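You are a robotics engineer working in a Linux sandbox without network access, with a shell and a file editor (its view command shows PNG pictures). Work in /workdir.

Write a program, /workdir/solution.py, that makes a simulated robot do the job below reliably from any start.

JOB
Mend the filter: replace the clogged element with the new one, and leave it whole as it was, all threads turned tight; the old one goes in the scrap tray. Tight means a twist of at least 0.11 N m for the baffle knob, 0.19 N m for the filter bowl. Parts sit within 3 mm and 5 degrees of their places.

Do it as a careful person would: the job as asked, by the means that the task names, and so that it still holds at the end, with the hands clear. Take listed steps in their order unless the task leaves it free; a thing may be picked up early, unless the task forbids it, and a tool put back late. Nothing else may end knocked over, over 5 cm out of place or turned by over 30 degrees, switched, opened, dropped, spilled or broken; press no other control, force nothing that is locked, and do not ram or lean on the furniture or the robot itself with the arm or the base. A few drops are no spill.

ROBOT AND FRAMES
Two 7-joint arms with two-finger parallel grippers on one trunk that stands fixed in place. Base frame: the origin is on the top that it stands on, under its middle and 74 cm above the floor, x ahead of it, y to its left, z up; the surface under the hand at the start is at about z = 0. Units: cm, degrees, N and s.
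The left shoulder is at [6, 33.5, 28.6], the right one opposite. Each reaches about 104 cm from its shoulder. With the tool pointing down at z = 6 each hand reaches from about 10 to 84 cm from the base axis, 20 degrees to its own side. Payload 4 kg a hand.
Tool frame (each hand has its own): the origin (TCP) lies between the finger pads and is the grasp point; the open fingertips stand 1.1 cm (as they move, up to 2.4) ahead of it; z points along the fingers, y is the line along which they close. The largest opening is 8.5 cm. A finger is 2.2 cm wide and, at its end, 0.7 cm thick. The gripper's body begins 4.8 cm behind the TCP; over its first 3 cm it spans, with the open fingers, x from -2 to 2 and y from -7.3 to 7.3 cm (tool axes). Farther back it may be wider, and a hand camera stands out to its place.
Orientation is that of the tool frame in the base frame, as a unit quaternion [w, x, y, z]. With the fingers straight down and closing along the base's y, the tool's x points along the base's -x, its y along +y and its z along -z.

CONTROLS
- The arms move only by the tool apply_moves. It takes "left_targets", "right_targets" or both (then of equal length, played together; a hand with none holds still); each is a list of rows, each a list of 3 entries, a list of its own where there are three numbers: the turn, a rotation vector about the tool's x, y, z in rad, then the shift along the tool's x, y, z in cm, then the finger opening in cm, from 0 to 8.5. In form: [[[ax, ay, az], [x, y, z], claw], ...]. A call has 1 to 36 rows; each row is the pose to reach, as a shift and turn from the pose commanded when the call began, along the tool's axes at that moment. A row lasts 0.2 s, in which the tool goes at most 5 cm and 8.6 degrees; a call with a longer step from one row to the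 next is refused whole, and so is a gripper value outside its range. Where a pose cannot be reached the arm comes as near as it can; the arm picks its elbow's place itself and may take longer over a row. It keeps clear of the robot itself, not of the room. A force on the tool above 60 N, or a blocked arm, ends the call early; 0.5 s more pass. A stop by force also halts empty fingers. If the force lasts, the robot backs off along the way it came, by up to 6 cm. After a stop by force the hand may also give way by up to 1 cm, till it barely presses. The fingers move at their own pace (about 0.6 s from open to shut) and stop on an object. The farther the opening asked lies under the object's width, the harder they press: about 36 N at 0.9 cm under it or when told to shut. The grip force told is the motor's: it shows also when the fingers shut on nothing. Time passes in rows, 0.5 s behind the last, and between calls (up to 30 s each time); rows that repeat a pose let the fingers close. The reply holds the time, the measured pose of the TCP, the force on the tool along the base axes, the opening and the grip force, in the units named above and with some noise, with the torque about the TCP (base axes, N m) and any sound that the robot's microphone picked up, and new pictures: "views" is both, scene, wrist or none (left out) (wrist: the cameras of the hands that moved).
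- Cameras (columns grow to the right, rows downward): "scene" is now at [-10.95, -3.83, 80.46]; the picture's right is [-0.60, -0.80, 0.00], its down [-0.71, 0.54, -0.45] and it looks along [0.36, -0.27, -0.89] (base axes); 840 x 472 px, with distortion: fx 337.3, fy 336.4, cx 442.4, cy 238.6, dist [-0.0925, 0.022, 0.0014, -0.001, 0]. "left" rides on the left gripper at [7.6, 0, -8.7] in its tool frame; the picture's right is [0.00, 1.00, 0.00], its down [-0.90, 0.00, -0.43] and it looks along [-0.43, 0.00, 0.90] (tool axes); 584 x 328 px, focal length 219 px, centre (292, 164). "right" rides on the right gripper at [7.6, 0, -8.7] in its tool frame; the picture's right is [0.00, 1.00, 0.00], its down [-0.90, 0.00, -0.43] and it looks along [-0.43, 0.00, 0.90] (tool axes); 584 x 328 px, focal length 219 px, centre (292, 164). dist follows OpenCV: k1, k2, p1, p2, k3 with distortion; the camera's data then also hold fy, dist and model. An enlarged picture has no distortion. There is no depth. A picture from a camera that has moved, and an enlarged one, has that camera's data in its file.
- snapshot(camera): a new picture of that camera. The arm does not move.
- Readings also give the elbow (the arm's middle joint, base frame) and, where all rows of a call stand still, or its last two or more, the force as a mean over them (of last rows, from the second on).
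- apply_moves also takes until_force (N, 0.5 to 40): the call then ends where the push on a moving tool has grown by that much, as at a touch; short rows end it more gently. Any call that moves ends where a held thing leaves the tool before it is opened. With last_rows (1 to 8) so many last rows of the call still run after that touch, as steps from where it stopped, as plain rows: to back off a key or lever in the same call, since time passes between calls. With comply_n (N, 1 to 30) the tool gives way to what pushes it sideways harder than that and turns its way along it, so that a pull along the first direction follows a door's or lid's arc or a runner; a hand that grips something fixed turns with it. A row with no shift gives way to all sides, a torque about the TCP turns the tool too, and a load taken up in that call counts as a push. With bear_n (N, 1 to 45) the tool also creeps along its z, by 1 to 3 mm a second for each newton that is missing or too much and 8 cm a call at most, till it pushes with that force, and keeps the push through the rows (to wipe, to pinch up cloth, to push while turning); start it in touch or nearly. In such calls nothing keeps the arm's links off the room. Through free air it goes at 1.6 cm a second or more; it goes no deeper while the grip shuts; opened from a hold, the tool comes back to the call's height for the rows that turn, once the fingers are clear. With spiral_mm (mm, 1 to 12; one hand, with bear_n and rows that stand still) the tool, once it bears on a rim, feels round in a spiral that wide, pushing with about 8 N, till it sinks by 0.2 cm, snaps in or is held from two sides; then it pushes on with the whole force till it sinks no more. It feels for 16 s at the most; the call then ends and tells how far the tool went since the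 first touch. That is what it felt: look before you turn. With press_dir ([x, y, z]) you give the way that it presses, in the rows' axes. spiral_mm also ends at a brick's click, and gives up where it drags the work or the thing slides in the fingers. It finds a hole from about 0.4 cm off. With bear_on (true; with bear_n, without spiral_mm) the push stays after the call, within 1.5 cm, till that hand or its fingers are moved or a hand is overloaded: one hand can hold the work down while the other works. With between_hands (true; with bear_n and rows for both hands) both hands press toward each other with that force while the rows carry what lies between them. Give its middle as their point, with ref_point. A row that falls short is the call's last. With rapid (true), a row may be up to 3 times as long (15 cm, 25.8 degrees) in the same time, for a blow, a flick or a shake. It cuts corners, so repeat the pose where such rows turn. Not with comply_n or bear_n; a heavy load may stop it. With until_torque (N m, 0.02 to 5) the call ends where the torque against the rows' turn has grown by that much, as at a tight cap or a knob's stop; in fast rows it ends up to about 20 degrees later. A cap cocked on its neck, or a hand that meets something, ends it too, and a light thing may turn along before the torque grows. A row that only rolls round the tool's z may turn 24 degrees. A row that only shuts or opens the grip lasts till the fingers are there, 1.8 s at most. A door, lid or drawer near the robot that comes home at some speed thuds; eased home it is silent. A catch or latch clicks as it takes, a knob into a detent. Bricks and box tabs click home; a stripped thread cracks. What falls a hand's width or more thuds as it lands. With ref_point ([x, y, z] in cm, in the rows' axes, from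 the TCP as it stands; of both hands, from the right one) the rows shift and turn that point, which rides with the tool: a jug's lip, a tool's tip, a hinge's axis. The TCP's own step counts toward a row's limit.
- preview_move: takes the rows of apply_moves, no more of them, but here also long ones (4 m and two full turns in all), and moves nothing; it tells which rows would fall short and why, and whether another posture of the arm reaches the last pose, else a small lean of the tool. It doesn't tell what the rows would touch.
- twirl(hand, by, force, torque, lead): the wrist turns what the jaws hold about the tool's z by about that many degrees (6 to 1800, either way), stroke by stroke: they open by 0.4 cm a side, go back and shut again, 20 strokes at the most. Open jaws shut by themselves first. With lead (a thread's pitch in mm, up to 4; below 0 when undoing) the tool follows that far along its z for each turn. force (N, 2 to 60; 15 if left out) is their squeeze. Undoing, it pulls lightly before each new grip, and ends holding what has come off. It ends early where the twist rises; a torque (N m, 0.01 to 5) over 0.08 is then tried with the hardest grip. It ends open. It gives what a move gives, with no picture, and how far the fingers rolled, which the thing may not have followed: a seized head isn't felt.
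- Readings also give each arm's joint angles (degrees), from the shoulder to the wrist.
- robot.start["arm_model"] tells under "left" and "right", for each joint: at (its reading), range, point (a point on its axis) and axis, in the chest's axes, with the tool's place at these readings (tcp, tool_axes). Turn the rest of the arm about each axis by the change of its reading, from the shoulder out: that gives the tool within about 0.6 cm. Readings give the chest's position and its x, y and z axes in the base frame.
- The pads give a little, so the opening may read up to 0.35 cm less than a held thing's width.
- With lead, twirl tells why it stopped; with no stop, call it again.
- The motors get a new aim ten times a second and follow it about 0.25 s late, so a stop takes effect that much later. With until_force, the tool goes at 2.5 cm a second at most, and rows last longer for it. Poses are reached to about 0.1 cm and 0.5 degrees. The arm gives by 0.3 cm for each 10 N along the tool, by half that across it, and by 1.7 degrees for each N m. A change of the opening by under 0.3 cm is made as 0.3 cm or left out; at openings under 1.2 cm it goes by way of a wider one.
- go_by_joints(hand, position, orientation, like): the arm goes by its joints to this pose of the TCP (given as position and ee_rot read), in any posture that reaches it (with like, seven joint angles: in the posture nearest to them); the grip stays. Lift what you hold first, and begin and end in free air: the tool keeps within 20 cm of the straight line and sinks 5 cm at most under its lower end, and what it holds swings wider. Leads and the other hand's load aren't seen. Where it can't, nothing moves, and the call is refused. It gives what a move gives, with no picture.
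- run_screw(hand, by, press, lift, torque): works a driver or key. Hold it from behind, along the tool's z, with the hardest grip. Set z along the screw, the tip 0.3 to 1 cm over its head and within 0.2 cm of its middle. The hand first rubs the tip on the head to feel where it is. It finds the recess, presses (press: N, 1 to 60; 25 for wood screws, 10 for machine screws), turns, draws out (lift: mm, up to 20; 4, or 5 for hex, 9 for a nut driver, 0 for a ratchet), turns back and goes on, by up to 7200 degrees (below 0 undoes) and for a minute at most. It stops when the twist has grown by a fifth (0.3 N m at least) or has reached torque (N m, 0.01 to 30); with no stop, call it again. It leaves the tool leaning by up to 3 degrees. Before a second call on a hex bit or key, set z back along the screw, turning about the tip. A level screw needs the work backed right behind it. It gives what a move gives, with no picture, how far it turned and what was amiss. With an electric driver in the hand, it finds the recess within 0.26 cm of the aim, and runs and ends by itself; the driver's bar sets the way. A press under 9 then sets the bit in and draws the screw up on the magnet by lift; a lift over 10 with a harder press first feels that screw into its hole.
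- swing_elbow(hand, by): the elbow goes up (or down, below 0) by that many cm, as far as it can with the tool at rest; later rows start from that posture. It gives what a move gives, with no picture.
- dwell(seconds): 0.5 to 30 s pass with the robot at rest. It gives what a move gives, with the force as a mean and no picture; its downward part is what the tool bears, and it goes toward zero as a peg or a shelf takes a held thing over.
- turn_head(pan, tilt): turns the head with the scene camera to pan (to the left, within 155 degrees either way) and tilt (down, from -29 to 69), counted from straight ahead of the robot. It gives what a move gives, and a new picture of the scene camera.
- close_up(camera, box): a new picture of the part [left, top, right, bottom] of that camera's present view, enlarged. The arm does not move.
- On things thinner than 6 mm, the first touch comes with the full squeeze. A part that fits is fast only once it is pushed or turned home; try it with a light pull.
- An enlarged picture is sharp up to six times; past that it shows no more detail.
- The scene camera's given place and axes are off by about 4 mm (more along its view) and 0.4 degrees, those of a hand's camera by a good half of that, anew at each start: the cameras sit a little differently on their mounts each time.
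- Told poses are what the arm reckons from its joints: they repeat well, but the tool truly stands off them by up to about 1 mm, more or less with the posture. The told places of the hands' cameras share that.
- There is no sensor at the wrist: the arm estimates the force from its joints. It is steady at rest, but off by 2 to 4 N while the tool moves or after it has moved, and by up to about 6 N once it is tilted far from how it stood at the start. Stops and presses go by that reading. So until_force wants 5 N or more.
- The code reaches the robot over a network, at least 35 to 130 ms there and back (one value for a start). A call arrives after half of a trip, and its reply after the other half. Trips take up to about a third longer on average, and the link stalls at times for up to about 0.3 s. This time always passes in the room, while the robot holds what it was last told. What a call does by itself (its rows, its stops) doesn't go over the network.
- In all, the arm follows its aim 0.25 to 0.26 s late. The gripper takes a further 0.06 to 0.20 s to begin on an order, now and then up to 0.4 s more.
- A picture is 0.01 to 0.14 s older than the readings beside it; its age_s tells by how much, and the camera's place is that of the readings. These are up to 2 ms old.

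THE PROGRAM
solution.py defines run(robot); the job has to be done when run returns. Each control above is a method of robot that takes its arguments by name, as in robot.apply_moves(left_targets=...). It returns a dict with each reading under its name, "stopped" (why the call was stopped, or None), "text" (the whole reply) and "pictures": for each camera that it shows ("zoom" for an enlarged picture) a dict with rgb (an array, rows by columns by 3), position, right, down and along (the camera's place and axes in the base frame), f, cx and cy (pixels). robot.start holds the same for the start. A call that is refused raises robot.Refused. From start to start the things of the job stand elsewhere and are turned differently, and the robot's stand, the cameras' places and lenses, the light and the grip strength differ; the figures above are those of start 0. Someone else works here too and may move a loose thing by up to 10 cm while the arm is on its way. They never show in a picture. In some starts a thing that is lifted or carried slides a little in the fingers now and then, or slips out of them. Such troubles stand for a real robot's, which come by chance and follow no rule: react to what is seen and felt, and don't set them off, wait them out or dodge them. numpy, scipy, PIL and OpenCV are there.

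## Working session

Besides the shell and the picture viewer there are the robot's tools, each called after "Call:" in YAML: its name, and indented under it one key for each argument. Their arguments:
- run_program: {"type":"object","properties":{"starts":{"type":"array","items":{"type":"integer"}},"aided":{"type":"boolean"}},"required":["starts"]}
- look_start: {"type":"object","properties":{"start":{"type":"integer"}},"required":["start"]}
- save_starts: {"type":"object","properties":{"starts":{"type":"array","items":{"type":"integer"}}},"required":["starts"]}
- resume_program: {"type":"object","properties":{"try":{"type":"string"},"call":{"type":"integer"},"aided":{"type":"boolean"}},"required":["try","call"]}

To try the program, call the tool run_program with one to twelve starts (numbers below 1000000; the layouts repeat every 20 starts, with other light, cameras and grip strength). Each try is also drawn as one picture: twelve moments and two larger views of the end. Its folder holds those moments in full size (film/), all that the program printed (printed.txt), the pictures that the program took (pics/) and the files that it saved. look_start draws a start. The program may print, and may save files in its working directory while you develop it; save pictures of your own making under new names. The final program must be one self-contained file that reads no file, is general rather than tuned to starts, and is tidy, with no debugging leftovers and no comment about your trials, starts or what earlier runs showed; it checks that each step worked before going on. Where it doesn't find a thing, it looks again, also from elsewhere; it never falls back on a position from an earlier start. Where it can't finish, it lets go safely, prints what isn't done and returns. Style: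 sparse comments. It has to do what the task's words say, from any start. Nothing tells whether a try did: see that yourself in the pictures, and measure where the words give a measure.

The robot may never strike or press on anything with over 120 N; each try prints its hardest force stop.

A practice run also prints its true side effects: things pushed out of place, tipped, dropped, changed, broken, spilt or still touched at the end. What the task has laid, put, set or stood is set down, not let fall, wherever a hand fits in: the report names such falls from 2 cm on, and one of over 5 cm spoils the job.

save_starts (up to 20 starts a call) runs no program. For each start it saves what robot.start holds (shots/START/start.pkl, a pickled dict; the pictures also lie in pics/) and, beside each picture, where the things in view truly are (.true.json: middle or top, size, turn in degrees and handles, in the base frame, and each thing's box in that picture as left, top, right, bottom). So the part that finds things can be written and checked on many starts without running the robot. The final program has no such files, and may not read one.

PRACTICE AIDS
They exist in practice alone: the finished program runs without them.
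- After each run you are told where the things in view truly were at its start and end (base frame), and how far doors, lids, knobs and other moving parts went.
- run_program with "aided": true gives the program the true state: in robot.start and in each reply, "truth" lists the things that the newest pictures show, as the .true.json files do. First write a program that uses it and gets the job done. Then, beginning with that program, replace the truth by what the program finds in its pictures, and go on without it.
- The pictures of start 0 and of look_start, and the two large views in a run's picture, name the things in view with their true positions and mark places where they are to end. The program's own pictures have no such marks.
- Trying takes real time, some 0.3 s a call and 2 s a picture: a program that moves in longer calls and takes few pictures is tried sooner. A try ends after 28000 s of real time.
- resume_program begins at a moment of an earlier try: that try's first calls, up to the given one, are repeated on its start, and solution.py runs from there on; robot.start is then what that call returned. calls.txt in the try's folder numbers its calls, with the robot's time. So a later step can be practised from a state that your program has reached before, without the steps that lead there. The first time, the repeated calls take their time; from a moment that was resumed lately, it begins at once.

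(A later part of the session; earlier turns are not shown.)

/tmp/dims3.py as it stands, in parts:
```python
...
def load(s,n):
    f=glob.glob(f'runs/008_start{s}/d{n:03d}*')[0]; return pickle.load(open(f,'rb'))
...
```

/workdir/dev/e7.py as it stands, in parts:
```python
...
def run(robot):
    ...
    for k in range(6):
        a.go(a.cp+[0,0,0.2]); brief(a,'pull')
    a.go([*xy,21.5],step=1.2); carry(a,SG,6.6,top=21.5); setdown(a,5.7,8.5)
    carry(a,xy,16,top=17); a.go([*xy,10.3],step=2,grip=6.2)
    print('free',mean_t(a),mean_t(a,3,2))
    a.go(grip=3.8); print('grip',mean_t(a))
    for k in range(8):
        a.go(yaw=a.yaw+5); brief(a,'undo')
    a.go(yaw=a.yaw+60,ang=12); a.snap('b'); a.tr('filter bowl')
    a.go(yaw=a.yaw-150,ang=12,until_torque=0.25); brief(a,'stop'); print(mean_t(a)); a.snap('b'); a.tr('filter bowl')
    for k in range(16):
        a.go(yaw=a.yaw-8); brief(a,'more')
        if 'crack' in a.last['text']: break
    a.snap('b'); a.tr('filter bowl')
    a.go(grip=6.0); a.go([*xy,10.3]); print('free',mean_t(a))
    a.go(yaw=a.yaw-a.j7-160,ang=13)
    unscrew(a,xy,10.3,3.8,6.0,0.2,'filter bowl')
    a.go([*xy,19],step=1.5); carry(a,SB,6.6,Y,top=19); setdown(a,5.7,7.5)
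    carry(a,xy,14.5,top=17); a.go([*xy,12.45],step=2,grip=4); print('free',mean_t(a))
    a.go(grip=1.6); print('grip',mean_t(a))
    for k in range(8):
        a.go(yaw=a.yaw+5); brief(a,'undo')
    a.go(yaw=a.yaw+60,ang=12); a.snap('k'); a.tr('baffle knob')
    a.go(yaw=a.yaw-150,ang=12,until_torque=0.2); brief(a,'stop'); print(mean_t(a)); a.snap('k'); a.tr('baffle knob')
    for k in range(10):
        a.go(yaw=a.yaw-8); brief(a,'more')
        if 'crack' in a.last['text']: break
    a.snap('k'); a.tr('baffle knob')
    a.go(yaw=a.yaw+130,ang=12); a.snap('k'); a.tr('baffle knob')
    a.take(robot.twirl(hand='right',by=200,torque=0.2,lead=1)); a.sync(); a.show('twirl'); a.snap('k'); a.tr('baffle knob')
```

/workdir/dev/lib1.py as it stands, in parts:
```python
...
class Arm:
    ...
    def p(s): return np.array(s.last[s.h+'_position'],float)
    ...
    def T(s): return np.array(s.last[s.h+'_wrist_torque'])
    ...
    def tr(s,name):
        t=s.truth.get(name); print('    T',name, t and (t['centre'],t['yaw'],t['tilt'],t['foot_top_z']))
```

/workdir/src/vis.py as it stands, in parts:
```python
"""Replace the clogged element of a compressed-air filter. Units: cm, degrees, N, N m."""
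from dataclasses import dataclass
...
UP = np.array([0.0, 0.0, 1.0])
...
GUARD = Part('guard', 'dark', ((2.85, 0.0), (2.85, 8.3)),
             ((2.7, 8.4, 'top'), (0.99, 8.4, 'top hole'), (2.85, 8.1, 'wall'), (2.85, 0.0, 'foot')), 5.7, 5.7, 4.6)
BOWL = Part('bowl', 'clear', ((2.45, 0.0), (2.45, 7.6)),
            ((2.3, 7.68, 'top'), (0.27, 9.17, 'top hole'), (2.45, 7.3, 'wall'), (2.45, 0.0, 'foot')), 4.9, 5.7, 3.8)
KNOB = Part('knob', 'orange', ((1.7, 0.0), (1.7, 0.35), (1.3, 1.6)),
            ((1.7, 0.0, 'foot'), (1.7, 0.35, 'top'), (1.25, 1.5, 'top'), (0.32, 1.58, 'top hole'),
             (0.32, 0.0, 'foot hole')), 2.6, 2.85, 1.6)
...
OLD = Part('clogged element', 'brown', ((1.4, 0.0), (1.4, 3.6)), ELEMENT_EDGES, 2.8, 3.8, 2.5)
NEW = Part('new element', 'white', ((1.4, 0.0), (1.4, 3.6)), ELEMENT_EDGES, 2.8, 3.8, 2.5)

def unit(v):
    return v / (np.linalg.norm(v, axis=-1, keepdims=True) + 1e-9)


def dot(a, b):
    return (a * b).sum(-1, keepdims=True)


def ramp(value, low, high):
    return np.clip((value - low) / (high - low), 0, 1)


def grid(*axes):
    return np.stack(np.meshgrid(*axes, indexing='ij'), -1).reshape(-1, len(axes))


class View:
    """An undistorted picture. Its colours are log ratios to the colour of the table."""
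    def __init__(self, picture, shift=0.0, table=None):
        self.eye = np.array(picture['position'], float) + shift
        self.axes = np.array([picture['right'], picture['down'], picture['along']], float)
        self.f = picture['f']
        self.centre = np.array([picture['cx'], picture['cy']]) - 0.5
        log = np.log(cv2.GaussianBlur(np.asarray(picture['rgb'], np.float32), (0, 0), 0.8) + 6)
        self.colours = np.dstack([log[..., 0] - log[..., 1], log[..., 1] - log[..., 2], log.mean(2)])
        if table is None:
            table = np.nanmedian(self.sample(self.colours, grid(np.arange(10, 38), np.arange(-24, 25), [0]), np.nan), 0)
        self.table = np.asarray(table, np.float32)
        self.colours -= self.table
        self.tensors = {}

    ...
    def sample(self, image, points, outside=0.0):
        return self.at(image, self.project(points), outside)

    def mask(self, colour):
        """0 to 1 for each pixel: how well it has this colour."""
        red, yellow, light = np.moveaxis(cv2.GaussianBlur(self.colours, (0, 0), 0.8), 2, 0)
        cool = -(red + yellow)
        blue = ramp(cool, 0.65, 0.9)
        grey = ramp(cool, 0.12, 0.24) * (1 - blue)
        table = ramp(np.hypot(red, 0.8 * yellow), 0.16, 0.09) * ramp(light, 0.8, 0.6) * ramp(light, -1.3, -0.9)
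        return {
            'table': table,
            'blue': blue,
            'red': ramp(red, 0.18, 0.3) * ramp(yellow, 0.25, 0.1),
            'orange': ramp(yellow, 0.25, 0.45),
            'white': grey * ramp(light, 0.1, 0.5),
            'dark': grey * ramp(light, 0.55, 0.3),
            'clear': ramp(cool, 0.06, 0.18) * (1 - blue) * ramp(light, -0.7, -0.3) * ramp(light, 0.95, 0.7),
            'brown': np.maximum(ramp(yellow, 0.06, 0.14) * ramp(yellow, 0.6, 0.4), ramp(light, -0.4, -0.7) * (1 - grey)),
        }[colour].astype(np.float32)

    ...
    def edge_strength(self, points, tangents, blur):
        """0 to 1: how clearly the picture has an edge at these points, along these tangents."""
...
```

View /tmp/a.png

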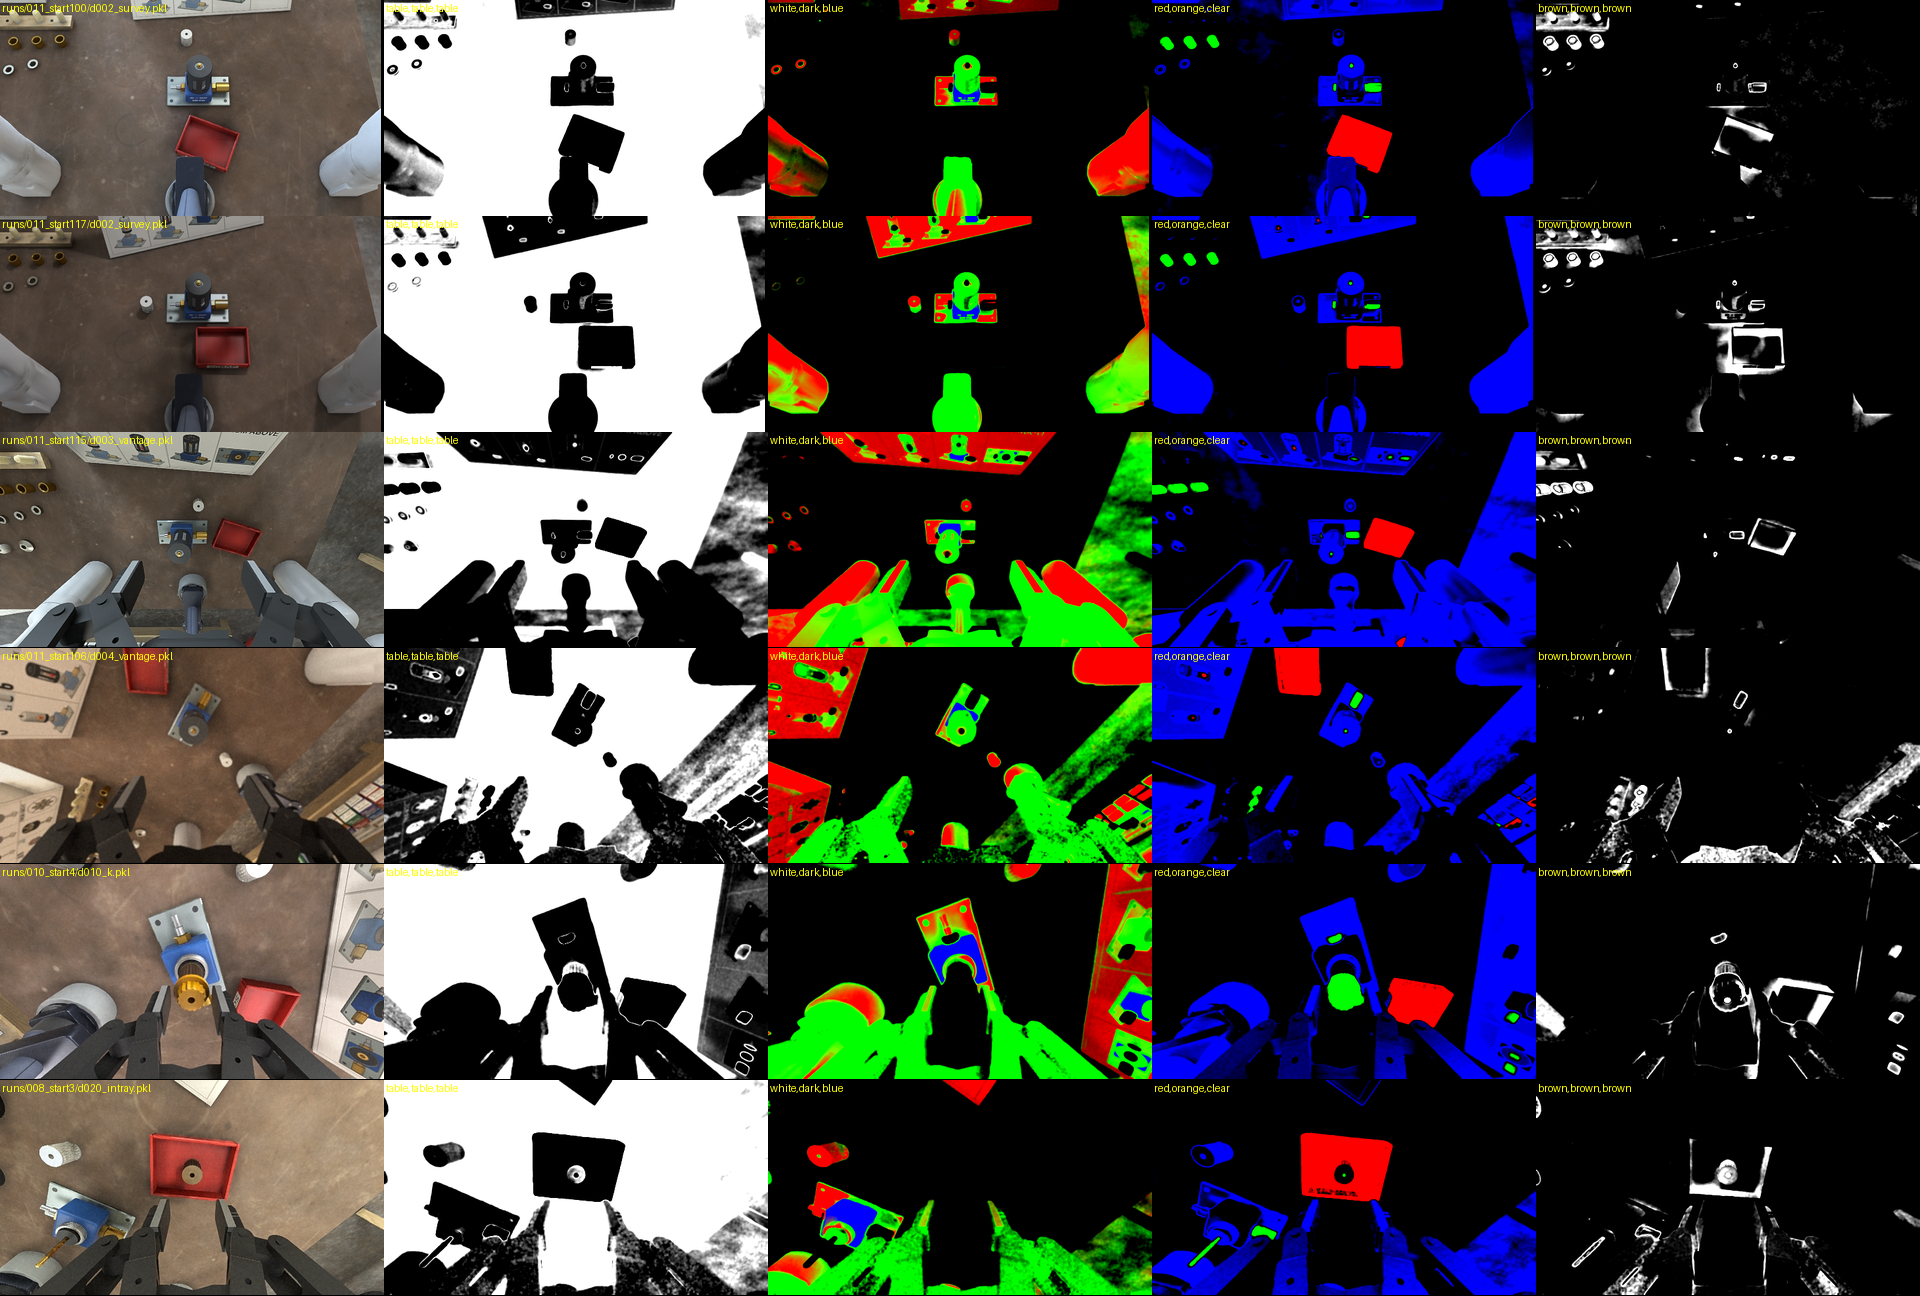

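```bash
cd /workdir && cat >> src/vis.py <<'E'


@dataclass
class Pose:
    """Where a part's foot is and where its axis points, with the score of the fit that told it."""
    foot: np.ndarray
    axis: np.ndarray
    score: float = 0.0

    def point(self, height):
        return self.foot + height * self.axis

    @property
    def tilt(self):
        return np.degrees(np.arccos(np.clip(self.axis[2], -1, 1)))


def facing(view, feet, axes):
    """For each pose: the radial direction toward the camera, the one across it, the camera's range and height."""
    sight = view.eye - feet
    height = dot(sight, axes)
    radial = sight - height * axes + 1e-4
    toward = unit(radial)
    return toward[:, None], np.cross(axes, toward)[:, None], dot(radial, toward), height


def contour_score(view, part, feet, axes, blur, sides=True):
    """How well the picture's edges follow the part's visible circles and flanks, for each pose."""
    toward, across, distance, height = facing(view, feet, axes)
    feet, axes = feet[:, None], axes[:, None]
    total = weights = 0
    for r, z, kind in part.edges:
        angles = np.linspace(0, 2 * np.pi, 32 if r > 1.1 else 16, endpoint=False)[:, None]
        cos, sin = np.cos(angles), np.sin(angles)
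        near = distance * cos[:, 0] > r
        face = height > z if kind.startswith('top') else height < z
        shown = near if kind == 'wall' else face & (angles[:, 0] >= 0) if kind.endswith('hole') else near | face
        if shown.any():
            points = feet + z * axes + r * (cos * toward + sin * across)
            total += (shown * view.edge_strength(points, cos * across - sin * toward, blur)).sum(1)
            weights += shown.sum(1)
    if sides and part.height > part.radius:
        r, top = part.radius, part.height
        cos = np.minimum(r / distance, 1)[:, None]
        for side in (-1, 1):
            points = feet + np.linspace(0.1, 0.9, 8)[:, None] * top * axes
            points = points + r * (cos * toward + side * np.sqrt(1 - cos ** 2) * across)
            total += view.edge_strength(points, axes, blur).sum(1)
            weights += 8
    return total / weights


def silhouette(view, part, feet, axes, margin):
    """Points round the outline of the part, grown by the margin, for each pose."""
    toward, across, _, height = facing(view, feet, axes)
    arc = np.radians(np.linspace(-75, 75, 7))
    angles = np.r_[arc, np.full(4, np.pi / 2), arc + np.pi, np.full(4, -np.pi / 2)][:, None]
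    share = np.r_[np.zeros(7), np.linspace(0.1, 0.9, 4), np.ones(7), np.linspace(0.1, 0.9, 4)]
    share = np.where(height > part.height / 2, share, 1 - share)[..., None]
    r = part.hull[0][0] + share * (part.hull[-1][0] - part.hull[0][0]) + margin
    z = share * (part.height + 2 * margin) - margin
    return feet[:, None] + z * axes[:, None] + r * (np.cos(angles) * toward + np.sin(angles) * across)


def patch_score(view, part, feet, axes):
    """High where the part's outline is filled with its colour and has bare table round it."""
    colour, table = view.mask(part.colour), view.mask('table')
    middle = (feet + axes * part.height / 2)[:, None]
    rim = silhouette(view, part, feet, axes, -0.25)
    inside = view.sample(colour, np.concatenate([rim, (rim + middle) / 2], 1)).mean(1)
    around = silhouette(view, part, feet, axes, 0.5)
    return inside - 0.4 * view.sample(colour, around, 0.5).mean(1) - 0.4 * (1 - view.sample(table, around, 0.5).mean(1))


def resting(part, xy, tilt, heading=0.0, floor=0.0):
    """Feet and axes of a part whose middle is over xy and whose lowest point is on the floor."""
    tilt, heading = np.broadcast_arrays(np.radians(tilt), np.radians(heading), xy[:, 0])[:2]
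    axes = np.stack([np.sin(tilt) * np.cos(heading), np.sin(tilt) * np.sin(heading), np.cos(tilt)], 1)
    z = floor + np.max([r * np.sin(tilt) - h * np.cos(tilt) for r, h in part.hull], 0)
    return np.c_[xy - axes[:, :2] * part.height / 2, z], axes


def narrow(score, start, spans, steps, blurs=(3.0, 1.8, 1.0, 1.0)):
    """Grid search, finer and on a sharper picture in each round. Returns the best point and its score."""
    best, steps = np.array(start, float), np.array(steps, float)
    for blur in blurs:
        trials = best + grid(*[np.arange(-round(s / d), round(s / d) + 1) * d for s, d in zip(spans, steps)])
        scores = np.concatenate([score(chunk, blur) for chunk in np.array_split(trials, 1 + len(trials) // 2000)])
        best, spans, steps = trials[scores.argmax()], 1.5 * steps, steps / 2
    return best, scores.max()


def find_patches(view, part, area, tilts, count=3):
    """The likeliest places of a loose part among the given points of the table."""
    found = []
    for tilt in tilts:
        lying = 0 < tilt < 180
        middle = resting(part, np.zeros((1, 2)), tilt)
        level = (middle[0] + middle[1] * part.height / 2)[0, 2]
        near = view.sample(view.mask(part.colour), np.c_[area, np.full(len(area), level)]) > 0.3
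        for heading in range(0, 180, 20) if lying else [0] if near.any() else []:
            if near.any():
                feet, axes = resting(part, area[near], tilt, heading)
                scores = patch_score(view, part, feet, axes) - 0.04 * lying
                found += [Pose(feet[i], axes[i], scores[i]) for i in np.flatnonzero(scores > 0.25)]
    found.sort(key=lambda pose: -pose.score)
    distinct = []
    for pose in found:
        if all(np.linalg.norm(pose.point(part.height / 2) - other.point(part.height / 2)) > 4 for other in distinct):
            distinct.append(pose)
            if len(distinct) == count:
                break
    return distinct


def fit_upright(view, part, foot, span):
    def score(xy, blur):
        return contour_score(view, part, np.c_[xy, np.full(len(xy), foot[2])], np.tile(UP, (len(xy), 1)), blur)
    xy, value = narrow(score, foot[:2], (span, span), (0.08, 0.08))
    return Pose(np.r_[xy, foot[2]], UP, value)


def fit_held(view, part, tcp, rotation, expected):
    """The pose of a held part in the tool frame. The pads leave it free to slide and to pivot between them."""
    def poses(q):
        lean = np.radians(q[:, 3])
        axes = np.c_[np.sin(lean), 0 * lean, -np.cos(lean)]
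        return q[:, :3] - part.height * axes, axes

    def score(q, blur):
        feet, axes = poses(q)
        return contour_score(view, part, tcp + feet @ rotation.T, axes @ rotation.T, blur, sides=False)
    top = expected.point(part.height) * [1, 0, 1] + [0, 0, 1.0]
    start = np.r_[top, np.degrees(np.arctan2(expected.axis[0], -expected.axis[2]))]
    q, value = narrow(score, start, (0.9, 0, 2.0, 16), (0.09, 0.06, 0.12, 4))
    feet, axes = poses(q[None])
    return Pose(feet[0], axes[0], value)


def find_tray(view, area):
    """The scrap tray's middle, heading and score."""
    red = view.mask('red')
    edge = np.array([(x, y) for x in np.linspace(-1, 1, 7) for y in np.linspace(-1, 1, 5) if max(abs(x), abs(y)) == 1])

    def score(q, _):
        turn = np.exp(1j * np.radians(q[:, 2:]))
        values = []
        for margin, z in product((-0.6, 0.6), (0.2, TRAY_SIZE[2])):
            xy = q[:, :1] + 1j * q[:, 1:2] + turn * ((edge * (TRAY_SIZE[:2] / 2 + margin)) @ [1, 1j])
            values.append(view.sample(red, np.stack([xy.real, xy.imag, np.full(xy.shape, z)], -1)))
        return (values[0] + values[1]).mean(1) / 2 - np.minimum(values[2], values[3]).mean(1)
    near = area[view.sample(red, np.c_[area, np.full(len(area), 1.5)]) > 0.5]
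    if not len(near):
        return np.zeros(2), 0.0, 0.0
    trials = np.concatenate([np.c_[near[::2], np.full(len(near[::2]), a)] for a in range(0, 180, 12)])
    q, value = narrow(score, trials[score(trials, 0).argmax()], (1.5, 1.5, 12), (0.3, 0.3, 3), (0, 0))
    return q[:2], q[2], value


def find_filter(view, area):
    """The filter's axis and a score: a dark guard with a brass drain, on a blue head, on the table."""
    def share(colour, r, z):
        angles = np.linspace(0, 2 * np.pi, 16, endpoint=False)
        ring = np.c_[r * np.cos(angles), r * np.sin(angles), np.full(16, z)]
        return view.sample(view.mask(colour), np.c_[area, np.zeros(len(area))][:, None] + ring).mean(1)
    scores = share('dark', 2.0, SEAT[GUARD] + GUARD.height) * share('table', 10, 0) * ramp(share('blue', 3.2, 3.5), 0, 0.3)
    scores *= 0.5 + share('orange', 0.2, SEAT[BOWL] + 8.8) / 2
    return area[scores.argmax()], scores.max()
E
python3 - <<'E'
s=open('/workdir/src/vis.py').read()
s=s.replace('''

def unit(v):''','''SEAT = {GUARD: 4.6, BOWL: 4.6, KNOB: 9.6, OLD: 6.0, NEW: 6.0}  # height of each foot in the whole filter
TRAY_SIZE = np.array([12.0, 9.0, 2.8])


def unit(v):''',1)
s=s.replace('''        """0 to 1 for each pixel: how well it has this colour."""
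''','''        """0 to 1 for each pixel: how well it has this colour."""
        if not self.masks:
            self.masks = {name: mask.astype(np.float32) for name, mask in self.classify().items()}
        return self.masks[colour]

    def classify(self):
''').replace("        }[colour].astype(np.float32)","        }").replace("        self.tensors = {}","        self.masks, self.tensors = {}, {}")
open('/workdir/src/vis.py','w').write(s)
E
cat > /tmp/t1.py <<'E'
import sys,time; sys.path.insert(0,'/workdir/src')
from vis import *
import pickle,glob
np.set_printoptions(precision=2,suppress=True,linewidth=200)
AREA=grid(np.arange(2,52,0.4),np.arange(-36,36,0.4)); 
fs=sorted(glob.glob('runs/011*/d002*')+glob.glob('runs/008*/d002*'))+sorted(glob.glob('runs/011*/d003*'))
for f in fs:
    d=pickle.load(open(f,'rb')); t0=time.time(); v=View(d['pic']); T={t['name']:t for t in d['truth']}
    xy,s=find_filter(v,AREA); c,h,ts=find_tray(v,AREA); ps=find_patches(v,NEW,AREA,(0,90)); t=T['scrap tray']
    e=T.get('new element',{}).get('centre',[0,0])
    print(f[9:22],'F',xy-T['bowl guard']['centre'][:2],round(s,2),'T',c-(t.get('centre') or t['top'])[:2],round((h-t['yaw']+90)%180-90),round(ts,2),'E',[((p.point(1.8)[:2]-e[:2]).round(1).tolist(),int(p.tilt),round(float(p.score),2)) for p in ps],round(time.time()-t0,1))
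E
python3 /tmp/t1.py
```

```text
start10/d002_ F [-0.2 -0.4] 1.0 T [-0.05 -0.6 ] -2 0.91 E [([38.7, 18.5], 90, 0.63), ([14.3, 6.1], 90, 0.59), ([37.5, -0.3], 0, 0.55)] 0.3
start14/d002_ F [-0.2 -0. ] 0.63 T [-0.15 -0.4 ] 0 1.0 E [([0.2, -0.3], 0, 0.83), ([-7.4, -3.5], 90, 0.62), ([15.4, -0.3], 90, 0.57)] 0.3
start18/d002_ F [-0.8 -0. ] 0.73 T [-0.3  -0.05] 0 0.99 E [([-0.7, 0.2], 0, 0.91), ([5.3, 3.8], 90, 0.65), ([16.1, -33.4], 0, 0.63)] 0.4
start3/d002_s F [-0.6  0.2] 0.98 T [-0.15  0.55] 0 0.99 E [([-0.0, 0.3], 0, 0.88), ([-10.0, 0.7], 0, 0.7), ([16.4, -13.3], 0, 0.6)] 0.3
start100/d002 F [-0. -0.] 0.68 T [ 0.1 -0. ] -2 0.98 E [([-13.3, 3.5], 90, 0.62), ([0.7, 0.3], 0, 0.58), ([-32.5, -30.9], 0, 0.51)] 0.3
start101/d002 F [ 0.2 -0.2] 0.9 T [ 0.75 -0.65] 0 0.98 E [([1.2, -0.1], 0, 0.62), ([-6.4, 3.1], 0, 0.62), ([10.4, 7.5], 90, 0.56)] 0.3
start102/d002 F [-0.2  0.2] 0.99 T [-0.   0.4] -2 1.0 E [([-0.1, 0.5], 0, 0.96), ([37.1, -26.7], 0, 0.64), ([25.5, 10.5], 90, 0.6)] 0.4
start105/d002 F [-1.2  0.2] 0.95 T [-0.95  0.55] 0 1.0 E [([-1.1, 0.1], 0, 0.88), ([-11.1, -1.9], 0, 0.63), ([-15.1, -13.1], 90, 0.54)] 0.3
start106/d002 F [-0.4 -0.2] 0.85 T [ 0.45 -0.3 ] 0 0.97 E [([-0.0, -0.1], 0, 0.78), ([14.8, 0.3], 0, 0.66), ([-4.0, -29.3], 0, 0.53)] 0.2
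start107/d002 F [-0.8 -0. ] 0.79 T [-0.1  -0.25] 1 0.93 E [([-0.3, -0.3], 0, 0.83), ([24.1, 24.5], 90, 0.62), ([3.3, 18.5], 0, 0.61)] 0.3
start108/d002 F [-0.  -0.8] 0.76 T [ 0.05 -0.85] -2 0.92 E [([0.5, -0.8], 0, 0.83), ([15.3, -27.6], 0, 0.65), ([-1.9, -8.0], 0, 0.63)] 0.3
start109/d002 F [-0.2 -0. ] 0.86 T [-0.05 -0.4 ] 2 1.0 E [([0.6, -0.1], 0, 0.89), ([-6.6, -6.1], 0, 0.6), ([15.4, -20.9], 0, 0.59)] 0.3
start111/d002 F [ 0.4 -0. ] 0.6 T [ 0.9  -0.15] 1 0.96 E [([0.7, -0.1], 0, 0.88), ([31.1, -29.3], 0, 0.67), ([9.9, -6.5], 0, 0.65)] 0.3
start112/d002 F [-1.6 -0.4] 0.79 T [-1.45 -0.35] -2 1.0 E [([-1.2, -0.5], 0, 0.9), ([17.2, -3.7], 0, 0.65), ([36.8, 0.7], 90, 0.58)] 0.3
start115/d002 F [0.2 0.2] 0.81 T [0.65 0.45] 0 1.0 E [([0.7, 0.4], 0, 0.68), ([-7.7, 10.8], 0, 0.58), ([12.3, 27.2], 0, 0.52)] 0.4
start117/d002 F [-0.8  0.4] 0.69 T [-0.35  0.15] 0 1.0 E [([-0.2, 0.3], 0, 0.81), ([0.2, -6.1], 0, 0.64), ([14.6, 8.7], 90, 0.62)] 0.3
start100/d003 F [-0. -0.] 0.75 T [-0.45 -0.  ] 4 0.95 E [([0.3, -0.1], 0, 0.64), ([-31.3, 19.1], 0, 0.57), ([-15.3, 3.1], 90, 0.55)] 0.2
start101/d003 F [-0.2  0.2] 0.62 T [-0.45 -0.  ] -2 1.0 E [([-0.4, 0.3], 0, 0.98), ([-8.8, 3.1], 90, 0.6), ([9.6, 7.9], 0, 0.53)] 0.2
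start102/d003 F [0.2 0.2] 0.66 T [-0.15  0.65] 2 1.0 E [([7.9, -6.7], 90, 0.64), ([-0.5, 0.9], 0, 0.57), ([31.1, -6.7], 90, 0.57)] 0.3
start105/d003 F [0.4 0.2] 0.58 T [-0. -0.] -1 1.0 E [([0.1, 0.1], 0, 0.99), ([-27.5, 33.3], 0, 0.49), ([-29.1, -37.1], 0, 0.47)] 0.2
start106/d003 F [ 0.4 -0.2] 0.59 T [-0.4  0.1] -2 0.9 E [([0.4, -0.1], 0, 0.98), ([-2.4, 20.3], 0, 0.59), ([-8.0, 3.1], 90, 0.54)] 0.2
start107/d003 F [ 0.4 -0. ] 0.77 T [-0.2  -0.25] 0 1.0 E [([-0.3, -0.3], 0, 0.82), ([-14.3, -19.9], 0, 0.51), ([-17.9, 44.5], 90, 0.48)] 0.2
start108/d003 F [-0.   0.4] 0.8 T [-0.2   0.35] 0 1.0 E [([-0.3, 0.4], 0, 0.98), ([14.5, -25.6], 0, 0.6), ([-22.3, 18.8], 90, 0.51)] 0.2
start109/d003 F [-0.6 -0. ] 0.63 T [-0.7  -0.45] 0 0.97 E [([-1.0, 0.3], 0, 0.94), ([-9.4, -5.7], 0, 0.64), ([-21.4, 10.7], 0, 0.55)] 0.2
start111/d003 F [-0. -0.] 0.69 T [-0.3  -0.35] 0 1.0 E [([-0.5, 0.3], 0, 0.95), ([26.3, 9.1], 0, 0.56), ([-8.9, -44.5], 0, 0.53)] 0.2
start112/d003 F [ 0.4 -0. ] 0.59 T [-0.25 -0.1 ] 0 1.0 E [([-0.0, -0.1], 0, 0.95), ([16.4, -2.9], 90, 0.59), ([0.8, 26.7], 0, 0.48)] 0.2
start115/d003 F [ 0.2 -0.2] 0.6 T [-0.45 -0.1 ] 0 1.0 E [([-0.9, -0.0], 0, 0.84), ([-6.9, 10.4], 90, 0.63), ([-20.5, 21.2], 0, 0.57)] 0.3
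start117/d003 F [-0.  -0.4] 0.62 T [-0.35 -0.25] 0 0.85 E [([-0.2, -0.1], 0, 0.98), ([17.0, 10.3], 90, 0.58), ([-17.4, -44.9], 0, 0.55)] 0.2
```

```bash
cd /workdir && python3 - <<'E'
s=open('/workdir/src/vis.py').read()
s=s.replace("'white': grey * ramp(light, 0.1, 0.5),","'white': grey * ramp(light, -0.5, 0.4),")
s=s.replace("return inside - 0.4 * view.sample(colour, around, 0.5).mean(1) - 0.4 * (1 - view.sample(table, around, 0.5).mean(1))",
"return inside - 0.6 * view.sample(colour, around, 0.5).mean(1) - 0.4 * (1 - view.sample(table, around, 0.5).mean(1))")
open('/workdir/src/vis.py','w').write(s)
E
python3 /tmp/t1.py | cut -c1-14,60-200 | sed 's/.*E \[/E/' | head -28
cat > /tmp/t2.py <<'E'
import sys,time; sys.path.insert(0,'/workdir/src'); sys.path.insert(0,'/workdir/dev')
from vis import *
import pickle,glob
np.set_printoptions(precision=2,suppress=True,linewidth=200)
shift=pickle.load(open('/tmp/shift.pkl','rb'))
N={GUARD:'bowl guard',BOWL:'filter bowl',KNOB:'baffle knob',OLD:'clogged element',NEW:'new element'}
def load(s,n): return pickle.load(open(glob.glob(f'runs/008_start{s}/d{n:03d}*')[0],'rb'))
for n,part in ((36,GUARD),(31,BOWL),(26,KNOB),(22,NEW),(11,BOWL),(14,KNOB),(17,OLD),(25,NEW),(40,GUARD)):
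    o=[]
    for s in (3,10,14,18):
        d=load(s,n); v=View(d['pic'],d['R']@shift[s],View(load(s,20)['pic']).table); t=[t for t in d['truth'] if t['name']==N[part]][0]
        foot=np.r_[t['centre'][:2],t['foot_top_z'][0]]; t0=time.time(); p=fit_upright(v,part,foot+[0.7,-0.9,0],1.6)
        o.append(f"{(p.foot-foot)[:2]} {p.score:.2f} {patch_score(v,part,p.foot[None],p.axis[None])[0]:.2f}")
    print(n,part.name,' | '.join(o),round(time.time()-t0,1))
for ns,part in (((8,9,10,37),GUARD),((12,13,32),BOWL),((15,16,27),KNOB),((18,),OLD),((23,),NEW)):
  for n in ns:
    o=[]
    for s in (3,10,14,18):
        d=load(s,n); v=View(d['pic'],d['R']@shift[s],View(load(s,20)['pic']).table); t=[t for t in d['truth'] if t['name']==N[part]][0]
        t0=time.time(); p=fit_held(v,part,d['p'],d['R'],Pose(np.array([0,0,part.grip_height]),-UP))
        H=9.2 if part is BOWL else 8.4 if part is GUARD else part.height
        c=d['R'].T@(np.array(t['centre'])-d['p'])
        o.append(f"{p.point(H/2)-c} {np.degrees(np.arctan2(p.axis[0],-p.axis[2])):.1f}/{t['tilt']} {p.score:.2f}")
    print(n,part.name[:5],' | '.join(o),round(time.time()-t0,1))
E
python3 /tmp/t2.py
```

```text
start10/d002_ ([14.3, 6.1], 90, 0.59), ([38.7, 18.5], 90, 0.59), ([0.7, -0.7], 0, 0.59)] 0.3
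start14/d002_ [0.2, -0.3], 0, 0.95), ([-12.2, -14.7], 90, 0.62), ([-7.4, -3.5], 90, 0.6)] 0.4
start18/d002_ ([-0.7, 0.2], 0, 0.97), ([-15.5, -16.6], 90, 0.62), ([5.3, 3.8], 90, 0.55)] 0.4
start3/d002_s ([-0.4, 0.3], 0, 0.97), ([-14.0, -10.5], 90, 0.63), ([-10.0, 0.7], 0, 0.6)] 0.3
start100/d002 .3, 0.3], 0, 0.61), ([-17.3, -8.1], 90, 0.6), ([-16.9, 2.7], 90, 0.59)] 0.3
start101/d002 [1.2, -0.1], 0, 0.64), ([-10.4, -8.5], 90, 0.58), ([-5.2, 2.7], 90, 0.57)] 0.4
start102/d002 -0.1, 0.5], 0, 0.99), ([9.9, -6.7], 90, 0.57), ([5.9, -18.3], 90, 0.56)] 0.4
start105/d002 [-1.1, 0.1], 0, 0.93), ([-15.1, -13.1], 90, 0.61), ([-10.3, -2.3], 90, 0.58)] 0.3
start106/d002 ([-0.0, -0.5], 0, 0.92), ([14.8, 0.3], 0, 0.58), ([10.8, -10.9], 90, 0.57)] 0.2
start107/d002 ([-0.3, -0.3], 0, 0.91), ([-0.7, 7.3], 90, 0.62), ([3.3, 18.9], 0, 0.58)] 0.3
start108/d002 [([0.5, -0.8], 0, 0.95), ([-5.9, -18.8], 90, 0.61), ([-1.9, -8.0], 0, 0.59)] 0.3
start109/d002 [0.6, -0.1], 0, 0.93), ([-6.6, -6.1], 0, 0.58), ([15.0, -20.5], 90, 0.5)] 0.3
start111/d002 [0.7, -0.1], 0, 0.97), ([5.9, -17.7], 90, 0.62), ([9.9, -6.1], 90, 0.59)] 0.3
start112/d002 ([-1.2, -0.5], 0, 0.95), ([13.2, -14.9], 90, 0.62), ([17.2, -3.3], 0, 0.6)] 0.3
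start115/d002 , 0.4], 0, 0.8), ([-10.9, 10.4], 90, 0.61), ([-11.3, -0.4], 90, 0.56)] 0.4
start117/d002 [-0.2, 0.3], 0, 0.94), ([0.2, -5.7], 0, 0.6), ([-3.8, -17.3], 90, 0.55)] 0.3
start100/d003 0.3, -0.1], 0, 0.64), ([-31.3, 19.1], 0, 0.62), ([-12.1, 3.1], 90, 0.56)] 0.3
start101/d003 ([-0.4, 0.3], 0, 0.98), ([-5.2, 2.7], 90, 0.62), ([-9.2, 3.5], 90, 0.54)] 0.3
start102/d003 0.1, 0.5], 0, 0.73), ([10.7, -6.7], 90, 0.6), ([26.3, 10.9], 90, 0.48)] 0.3
start105/d003  0.1], 0, 0.99), ([-27.5, 20.1], 0, 0.55), ([-7.5, -12.7], 0, 0.53)] 0.3
start106/d003 0.4, -0.1], 0, 0.97), ([-2.4, 20.7], 0, 0.61), ([12.8, 0.3], 90, 0.56)] 0.3
start107/d003 [-0.3, -0.3], 0, 0.88), ([5.7, 7.7], 90, 0.55), ([1.7, 18.9], 90, 0.55)] 0.3
start108/d003 -0.3, 0.4], 0, 1.0), ([14.5, -26.0], 0, 0.56), ([-4.3, -6.8], 90, 0.54)] 0.3
start109/d003 ([-0.6, 0.3], 0, 0.95), ([-9.4, -5.7], 0, 0.58), ([-21.4, 10.7], 0, 0.58)] 0.3
start111/d003 0.1, -0.1], 0, 0.98), ([11.1, -17.3], 90, 0.6), ([26.3, 9.5], 0, 0.53)] 0.3
start112/d003 [0.4, -0.1], 0, 0.98), ([16.4, -2.9], 90, 0.57), ([20.4, -3.3], 90, 0.51)] 0.3
start115/d003 -0.5, -0.0], 0, 0.93), ([-6.9, 10.4], 90, 0.61), ([-20.1, 21.2], 0, 0.59)] 0.4
start117/d003 ([-0.2, -0.1], 0, 0.99), ([2.2, -17.7], 90, 0.57), ([2.2, -7.3], 90, 0.47)] 0.3
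36 guard [ 0.02 -0.06] 0.55 0.78 | [0.07 0.06] 0.62 0.83 | [0.04 0.01] 0.55 0.87 | [-0.08 -0.1 ] 0.61 0.84 0.1
31 bowl [ 0.07 -0.12] 0.63 0.89 | [0.08 0.13] 0.62 0.90 | [0.06 0.05] 0.58 0.94 | [ 0.03 -0.1 ] 0.62 0.83 0.1
26 knob [ 0.04 -0.04] 0.76 1.00 | [0.08 0.08] 0.73 1.00 | [0.09 0.06] 0.76 1.00 | [ 0.02 -0.11] 0.73 1.00 0.1
22 new element [-0.02 -0.07] 0.76 0.76 | [0.06 0.12] 0.76 0.87 | [0.07 0.08] 0.73 0.95 | [-0.05 -0.06] 0.76 0.86 0.1
11 bowl [ 0.01 -0.07] 0.59 0.44 | [0.   0.08] 0.62 0.49 | [0.05 0.06] 0.62 0.49 | [-0.08 -0.07] 0.61 0.54 0.1
14 knob [ 0.03 -0.07] 0.70 0.83 | [0.04 0.07] 0.72 0.84 | [0.08 0.11] 0.71 0.88 | [-0.03 -0.06] 0.71 0.84 0.1
17 clogged element [ 0.03 -0.06] 0.64 0.42 | [0.06 0.1 ] 0.65 0.44 | [0.07 0.03] 0.63 0.45 | [-0.   -0.07] 0.61 0.43 0.1
25 new element [ 0.02 -0.04] 0.67 0.49 | [0.04 0.05] 0.69 0.41 | [0.03 0.  ] 0.72 0.43 | [-0.03 -0.06] 0.69 0.44 0.1
40 guard [ 0.04 -0.09] 0.53 0.46 | [-0.04  0.05] 0.58 0.58 | [0.09 0.08] 0.55 0.55 | [-0.08 -0.05] 0.48 0.44 0.1
8 guard [-0.01  0.11 -0.04] -1.5/1 0.65 | [ 0.06 -0.03 -0.01] -1.5/1 0.66 | [ 0.06 -0.01  0.01] -0.5/0 0.64 | [ 0.12  0.07 -0.09] -3.5/2 0.56 0.3
9 guard [-0.07  0.03  0.02] -1.0/1 0.61 | [ 0.05 -0.05 -0.01] -1.0/1 0.64 | [ 0.03 -0.09  0.02] 0.0/0 0.60 | [-0.17  0.05  0.07] -1.5/2 0.61 0.3
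10 guard [ 0.03  0.05 -0.04] -1.0/1 0.59 | [-0.02  0.02  0.12] -0.5/1 0.62 | [0.01 0.01 0.05] -0.5/0 0.60 | [-0.11  0.02 -0.04] -1.5/2 0.62 0.3
37 guard [-0.03  0.01  0.02] 0.0/0 0.64 | [-0.02 -0.03  0.01] 0.0/0 0.60 | [ 0.05 -0.02  0.  ] 0.0/0 0.60 | [-0.19 -0.    0.08] 0.0/0 0.59 0.3
12 bowl [ 0.21 -0.08 -0.06] 6.0/0 0.56 | [-0.04  0.    0.04] 1.0/1 0.66 | [-0.15  0.02 -0.02] 0.5/0 0.63 | [-0.02 -0.11  0.05] 0.5/0 0.61 0.3
13 bowl [-0.07  0.04 -0.02] 0.5/0 0.64 | [ 0.09 -0.11 -0.02] 0.5/0 0.62 | [ 0.03 -0.   -0.04] 0.5/0 0.56 | [-0.08  0.07 -0.03] 0.5/0 0.62 0.3
32 bowl [ 0.04 -0.11 -0.01] 0.5/0 0.65 | [0.04 0.02 0.03] 0.0/0 0.67 | [-0.06 -0.06  0.03] 0.0/0 0.61 | [-0.04 -0.09  0.04] 0.5/0 0.60 0.3
15 knob [-1.07 -0.02  1.24] 16.5/0 0.52 | [-1.3   0.01  1.45] 16.0/0 0.55 | [-1.24 -0.04  1.29] 15.0/0 0.53 | [-1.16 -0.09  1.27] 15.5/0 0.58 0.3
16 knob [-1.08  0.02  1.2 ] 14.5/1 0.52 | [-0.02 -0.07  0.05] 2.0/1 0.58 | [-1.27 -0.05  1.35] 15.0/0 0.55 | [-0.02  0.07  0.01] -3.0/0 0.57 0.3
27 knob [-1.21 -0.03  1.54] 16.0/0 0.55 | [-1.58 -0.07  1.95] 18.0/0 0.54 | [-0.25 -0.08  0.21] 0.5/0 0.60 | [-1.33 -0.18  1.49] 15.5/1 0.56 0.3
18 clogg [-0.09  0.07  0.03] -0.5/0 0.66 | [-0.01 -0.03  0.11] 0.0/0 0.70 | [ 0.01 -0.02  0.05] -0.5/0 0.63 | [-0.15  0.06  0.16] -0.5/0 0.67 0.2
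23 new e [-0.02  0.02  0.01] -0.5/0 0.62 | [0.04 0.   0.03] 0.0/0 0.62 | [ 0.09 -0.05  0.03] -0.5/0 0.60 | [-0.11  0.03  0.08] -0.5/0 0.63 0.2
```

```bash
cd /workdir && python3 - <<'E'
s=open('/workdir/src/vis.py').read()
a=s.index("def narrow"); b=s.index("def find_patches")
s=s[:a]+'''def narrow(score, start, spans, steps, blurs=(0.1, 0.06, 0.035, 0.035), leads=4):
    """Grid search that follows up its best leads, finer and on a sharper picture in each round."""
    def search(middle, spans, steps, blur):
        trials = middle + grid(*[np.arange(-round(s / d), round(s / d) + 1) * d for s, d in zip(spans, steps)])
        return trials, np.concatenate([score(chunk, blur) for chunk in np.array_split(trials, 1 + len(trials) // 2000)])
    steps = np.array(steps, float)
    coarse, values = search(np.array(start, float), spans, steps, blurs[0])
    results = []
    for _ in range(leads):
        best = coarse[values.argmax()]
        values[(np.abs(coarse - best) < 2.5 * steps).all(1)] = -np.inf
        for k, blur in enumerate(blurs[1:], 1):
            trials, scores = search(best, 2 * steps / 2 ** k, steps / 2 ** k, blur)
            best = trials[scores.argmax()]
        results.append((best, scores.max()))
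    return max(results, key=lambda result: result[1])


'''+s[b:]
s=s.replace('''    toward, across, distance, height = facing(view, feet, axes)
    feet, axes = feet[:, None], axes[:, None]
''','''    toward, across, distance, height = facing(view, feet, axes)
    blur = max(0.8, round(2 * blur * view.scale) / 2)
    feet, axes = feet[:, None], axes[:, None]
''')
s=s.replace("        self.masks, self.tensors = {}, {}","        self.scale = 1.0  # pixels per cm at the thing looked at\n        self.masks, self.tensors = {}, {}")
s=s.replace('''        return contour_score(view, part, tcp + feet @ rotation.T, axes @ rotation.T, blur, sides=False)
''','''        change = np.abs(q - start + [0, 0, 1, 0]) @ [0.02, 0, 0.005, 0.003]
        return contour_score(view, part, tcp + feet @ rotation.T, axes @ rotation.T, blur, sides=False) - change
''')
open('/workdir/src/vis.py','w').write(s)
s=open('/tmp/t2.py').read()
s=s.replace("t0=time.time(); p=fit_up","v.scale=v.f/np.linalg.norm(foot+[0,0,part.height]-v.eye); t0=time.time(); p=fit_up").replace("t0=time.time(); p=fit_held","v.scale=v.f/np.linalg.norm(d['p']-v.eye); t0=time.time(); p=fit_held")
open('/tmp/t2.py','w').write(s)
E
python3 /tmp/t2.py
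```

```text
36 guard [ 0.02 -0.06] 0.56 0.78 | [0.07 0.06] 0.63 0.83 | [0.04 0.02] 0.57 0.87 | [-0.08 -0.1 ] 0.62 0.84 0.1
31 bowl [ 0.07 -0.11] 0.63 0.90 | [0.08 0.12] 0.62 0.90 | [0.06 0.04] 0.58 0.93 | [ 0.03 -0.1 ] 0.62 0.83 0.1
26 knob [ 0.04 -0.06] 0.77 1.00 | [0.05 0.07] 0.76 1.00 | [0.09 0.06] 0.77 1.00 | [-0.02 -0.11] 0.75 1.00 0.1
22 new element [-0.02 -0.07] 0.77 0.76 | [0.06 0.12] 0.77 0.87 | [0.07 0.08] 0.73 0.95 | [-0.05 -0.06] 0.76 0.86 0.1
11 bowl [ 0.   -0.08] 0.59 0.44 | [0.   0.08] 0.63 0.49 | [0.05 0.06] 0.63 0.49 | [-0.09 -0.08] 0.62 0.55 0.1
14 knob [ 0.02 -0.05] 0.75 0.82 | [0.1  0.08] 0.76 0.83 | [0.09 0.11] 0.75 0.88 | [-0.03 -0.08] 0.74 0.84 0.1
17 clogged element [ 0.02 -0.06] 0.65 0.42 | [0.07 0.1 ] 0.66 0.43 | [0.07 0.02] 0.65 0.45 | [-0.   -0.06] 0.64 0.41 0.1
25 new element [ 0.   -0.05] 0.67 0.48 | [0.06 0.06] 0.70 0.42 | [0.03 0.  ] 0.73 0.43 | [-0.03 -0.06] 0.70 0.44 0.1
40 guard [ 0.04 -0.09] 0.54 0.46 | [-0.04  0.05] 0.59 0.58 | [0.1  0.08] 0.56 0.55 | [-0.08 -0.05] 0.49 0.44 0.1
8 guard [-0.06  0.12 -0.03] -1.0/1 0.65 | [ 0.07 -0.03 -0.03] -1.5/1 0.65 | [ 0.06 -0.01  0.01] -0.5/0 0.63 | [-0.13  0.08  0.03] -2.0/2 0.62 0.3
9 guard [-0.07  0.03  0.02] -1.0/1 0.61 | [ 0.05 -0.05 -0.01] -1.0/1 0.63 | [ 0.03 -0.09  0.02] 0.0/0 0.59 | [-0.15  0.05  0.07] -1.5/2 0.60 0.3
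10 guard [ 0.04  0.04 -0.05] -1.0/1 0.57 | [-0.01  0.02  0.1 ] -0.5/1 0.62 | [-0.03  0.01  0.06] 0.0/0 0.60 | [-0.11  0.02 -0.04] -1.5/2 0.61 0.3
37 guard [-0.03  0.01  0.02] 0.0/0 0.63 | [-0.02 -0.03  0.01] 0.0/0 0.60 | [ 0.05 -0.02  0.  ] 0.0/0 0.60 | [-0.19 -0.    0.1 ] 0.0/0 0.59 0.3
12 bowl [ 0.07 -0.07  0.05] 1.0/0 0.63 | [-0.01 -0.    0.04] 0.5/1 0.66 | [-0.15  0.02 -0.02] 0.5/0 0.62 | [-0.02 -0.11  0.05] 0.5/0 0.61 0.3
13 bowl [-0.07  0.04 -0.02] 0.5/0 0.63 | [ 0.09 -0.11 -0.02] 0.5/0 0.62 | [ 0.03 -0.   -0.04] 0.5/0 0.55 | [-0.05  0.07 -0.03] 0.0/0 0.61 0.3
32 bowl [ 0.04 -0.11 -0.01] 0.5/0 0.64 | [0.04 0.02 0.03] 0.0/0 0.67 | [-0.06 -0.06  0.03] 0.0/0 0.61 | [-0.05 -0.09  0.05] 0.5/0 0.60 0.3
15 knob [ 0.03 -0.01  0.09] 0.0/0 0.64 | [-0.17 -0.    0.19] 1.0/0 0.66 | [-0.27 -0.04  0.31] 1.5/0 0.61 | [ 0.06 -0.09 -0.02] -0.5/0 0.63 0.3
16 knob [-0.08  0.02  0.14] 0.0/1 0.66 | [-0.09 -0.06  0.16] 1.5/1 0.65 | [ 0.04 -0.02 -0.02] -3.0/0 0.64 | [ 0.07  0.05 -0.08] -1.0/0 0.62 0.3
27 knob [ 0.02 -0.07  0.13] 0.0/0 0.65 | [-0.08 -0.    0.18] 0.0/0 0.66 | [-0.31 -0.07  0.25] 0.0/0 0.63 | [ 0.07 -0.15 -0.04] -1.0/1 0.64 0.3
18 clogg [-0.13  0.08  0.06] 0.0/0 0.66 | [-0.04 -0.03  0.15] 0.0/0 0.70 | [ 0.01 -0.02  0.05] -0.5/0 0.63 | [-0.1   0.05  0.09] 0.0/0 0.68 0.2
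23 new e [-0.03  0.02  0.02] 0.0/0 0.62 | [0.01 0.   0.06] 0.0/0 0.63 | [ 0.08 -0.05  0.04] -0.5/0 0.61 | [-0.13  0.04  0.11] -0.5/0 0.63 0.2
```

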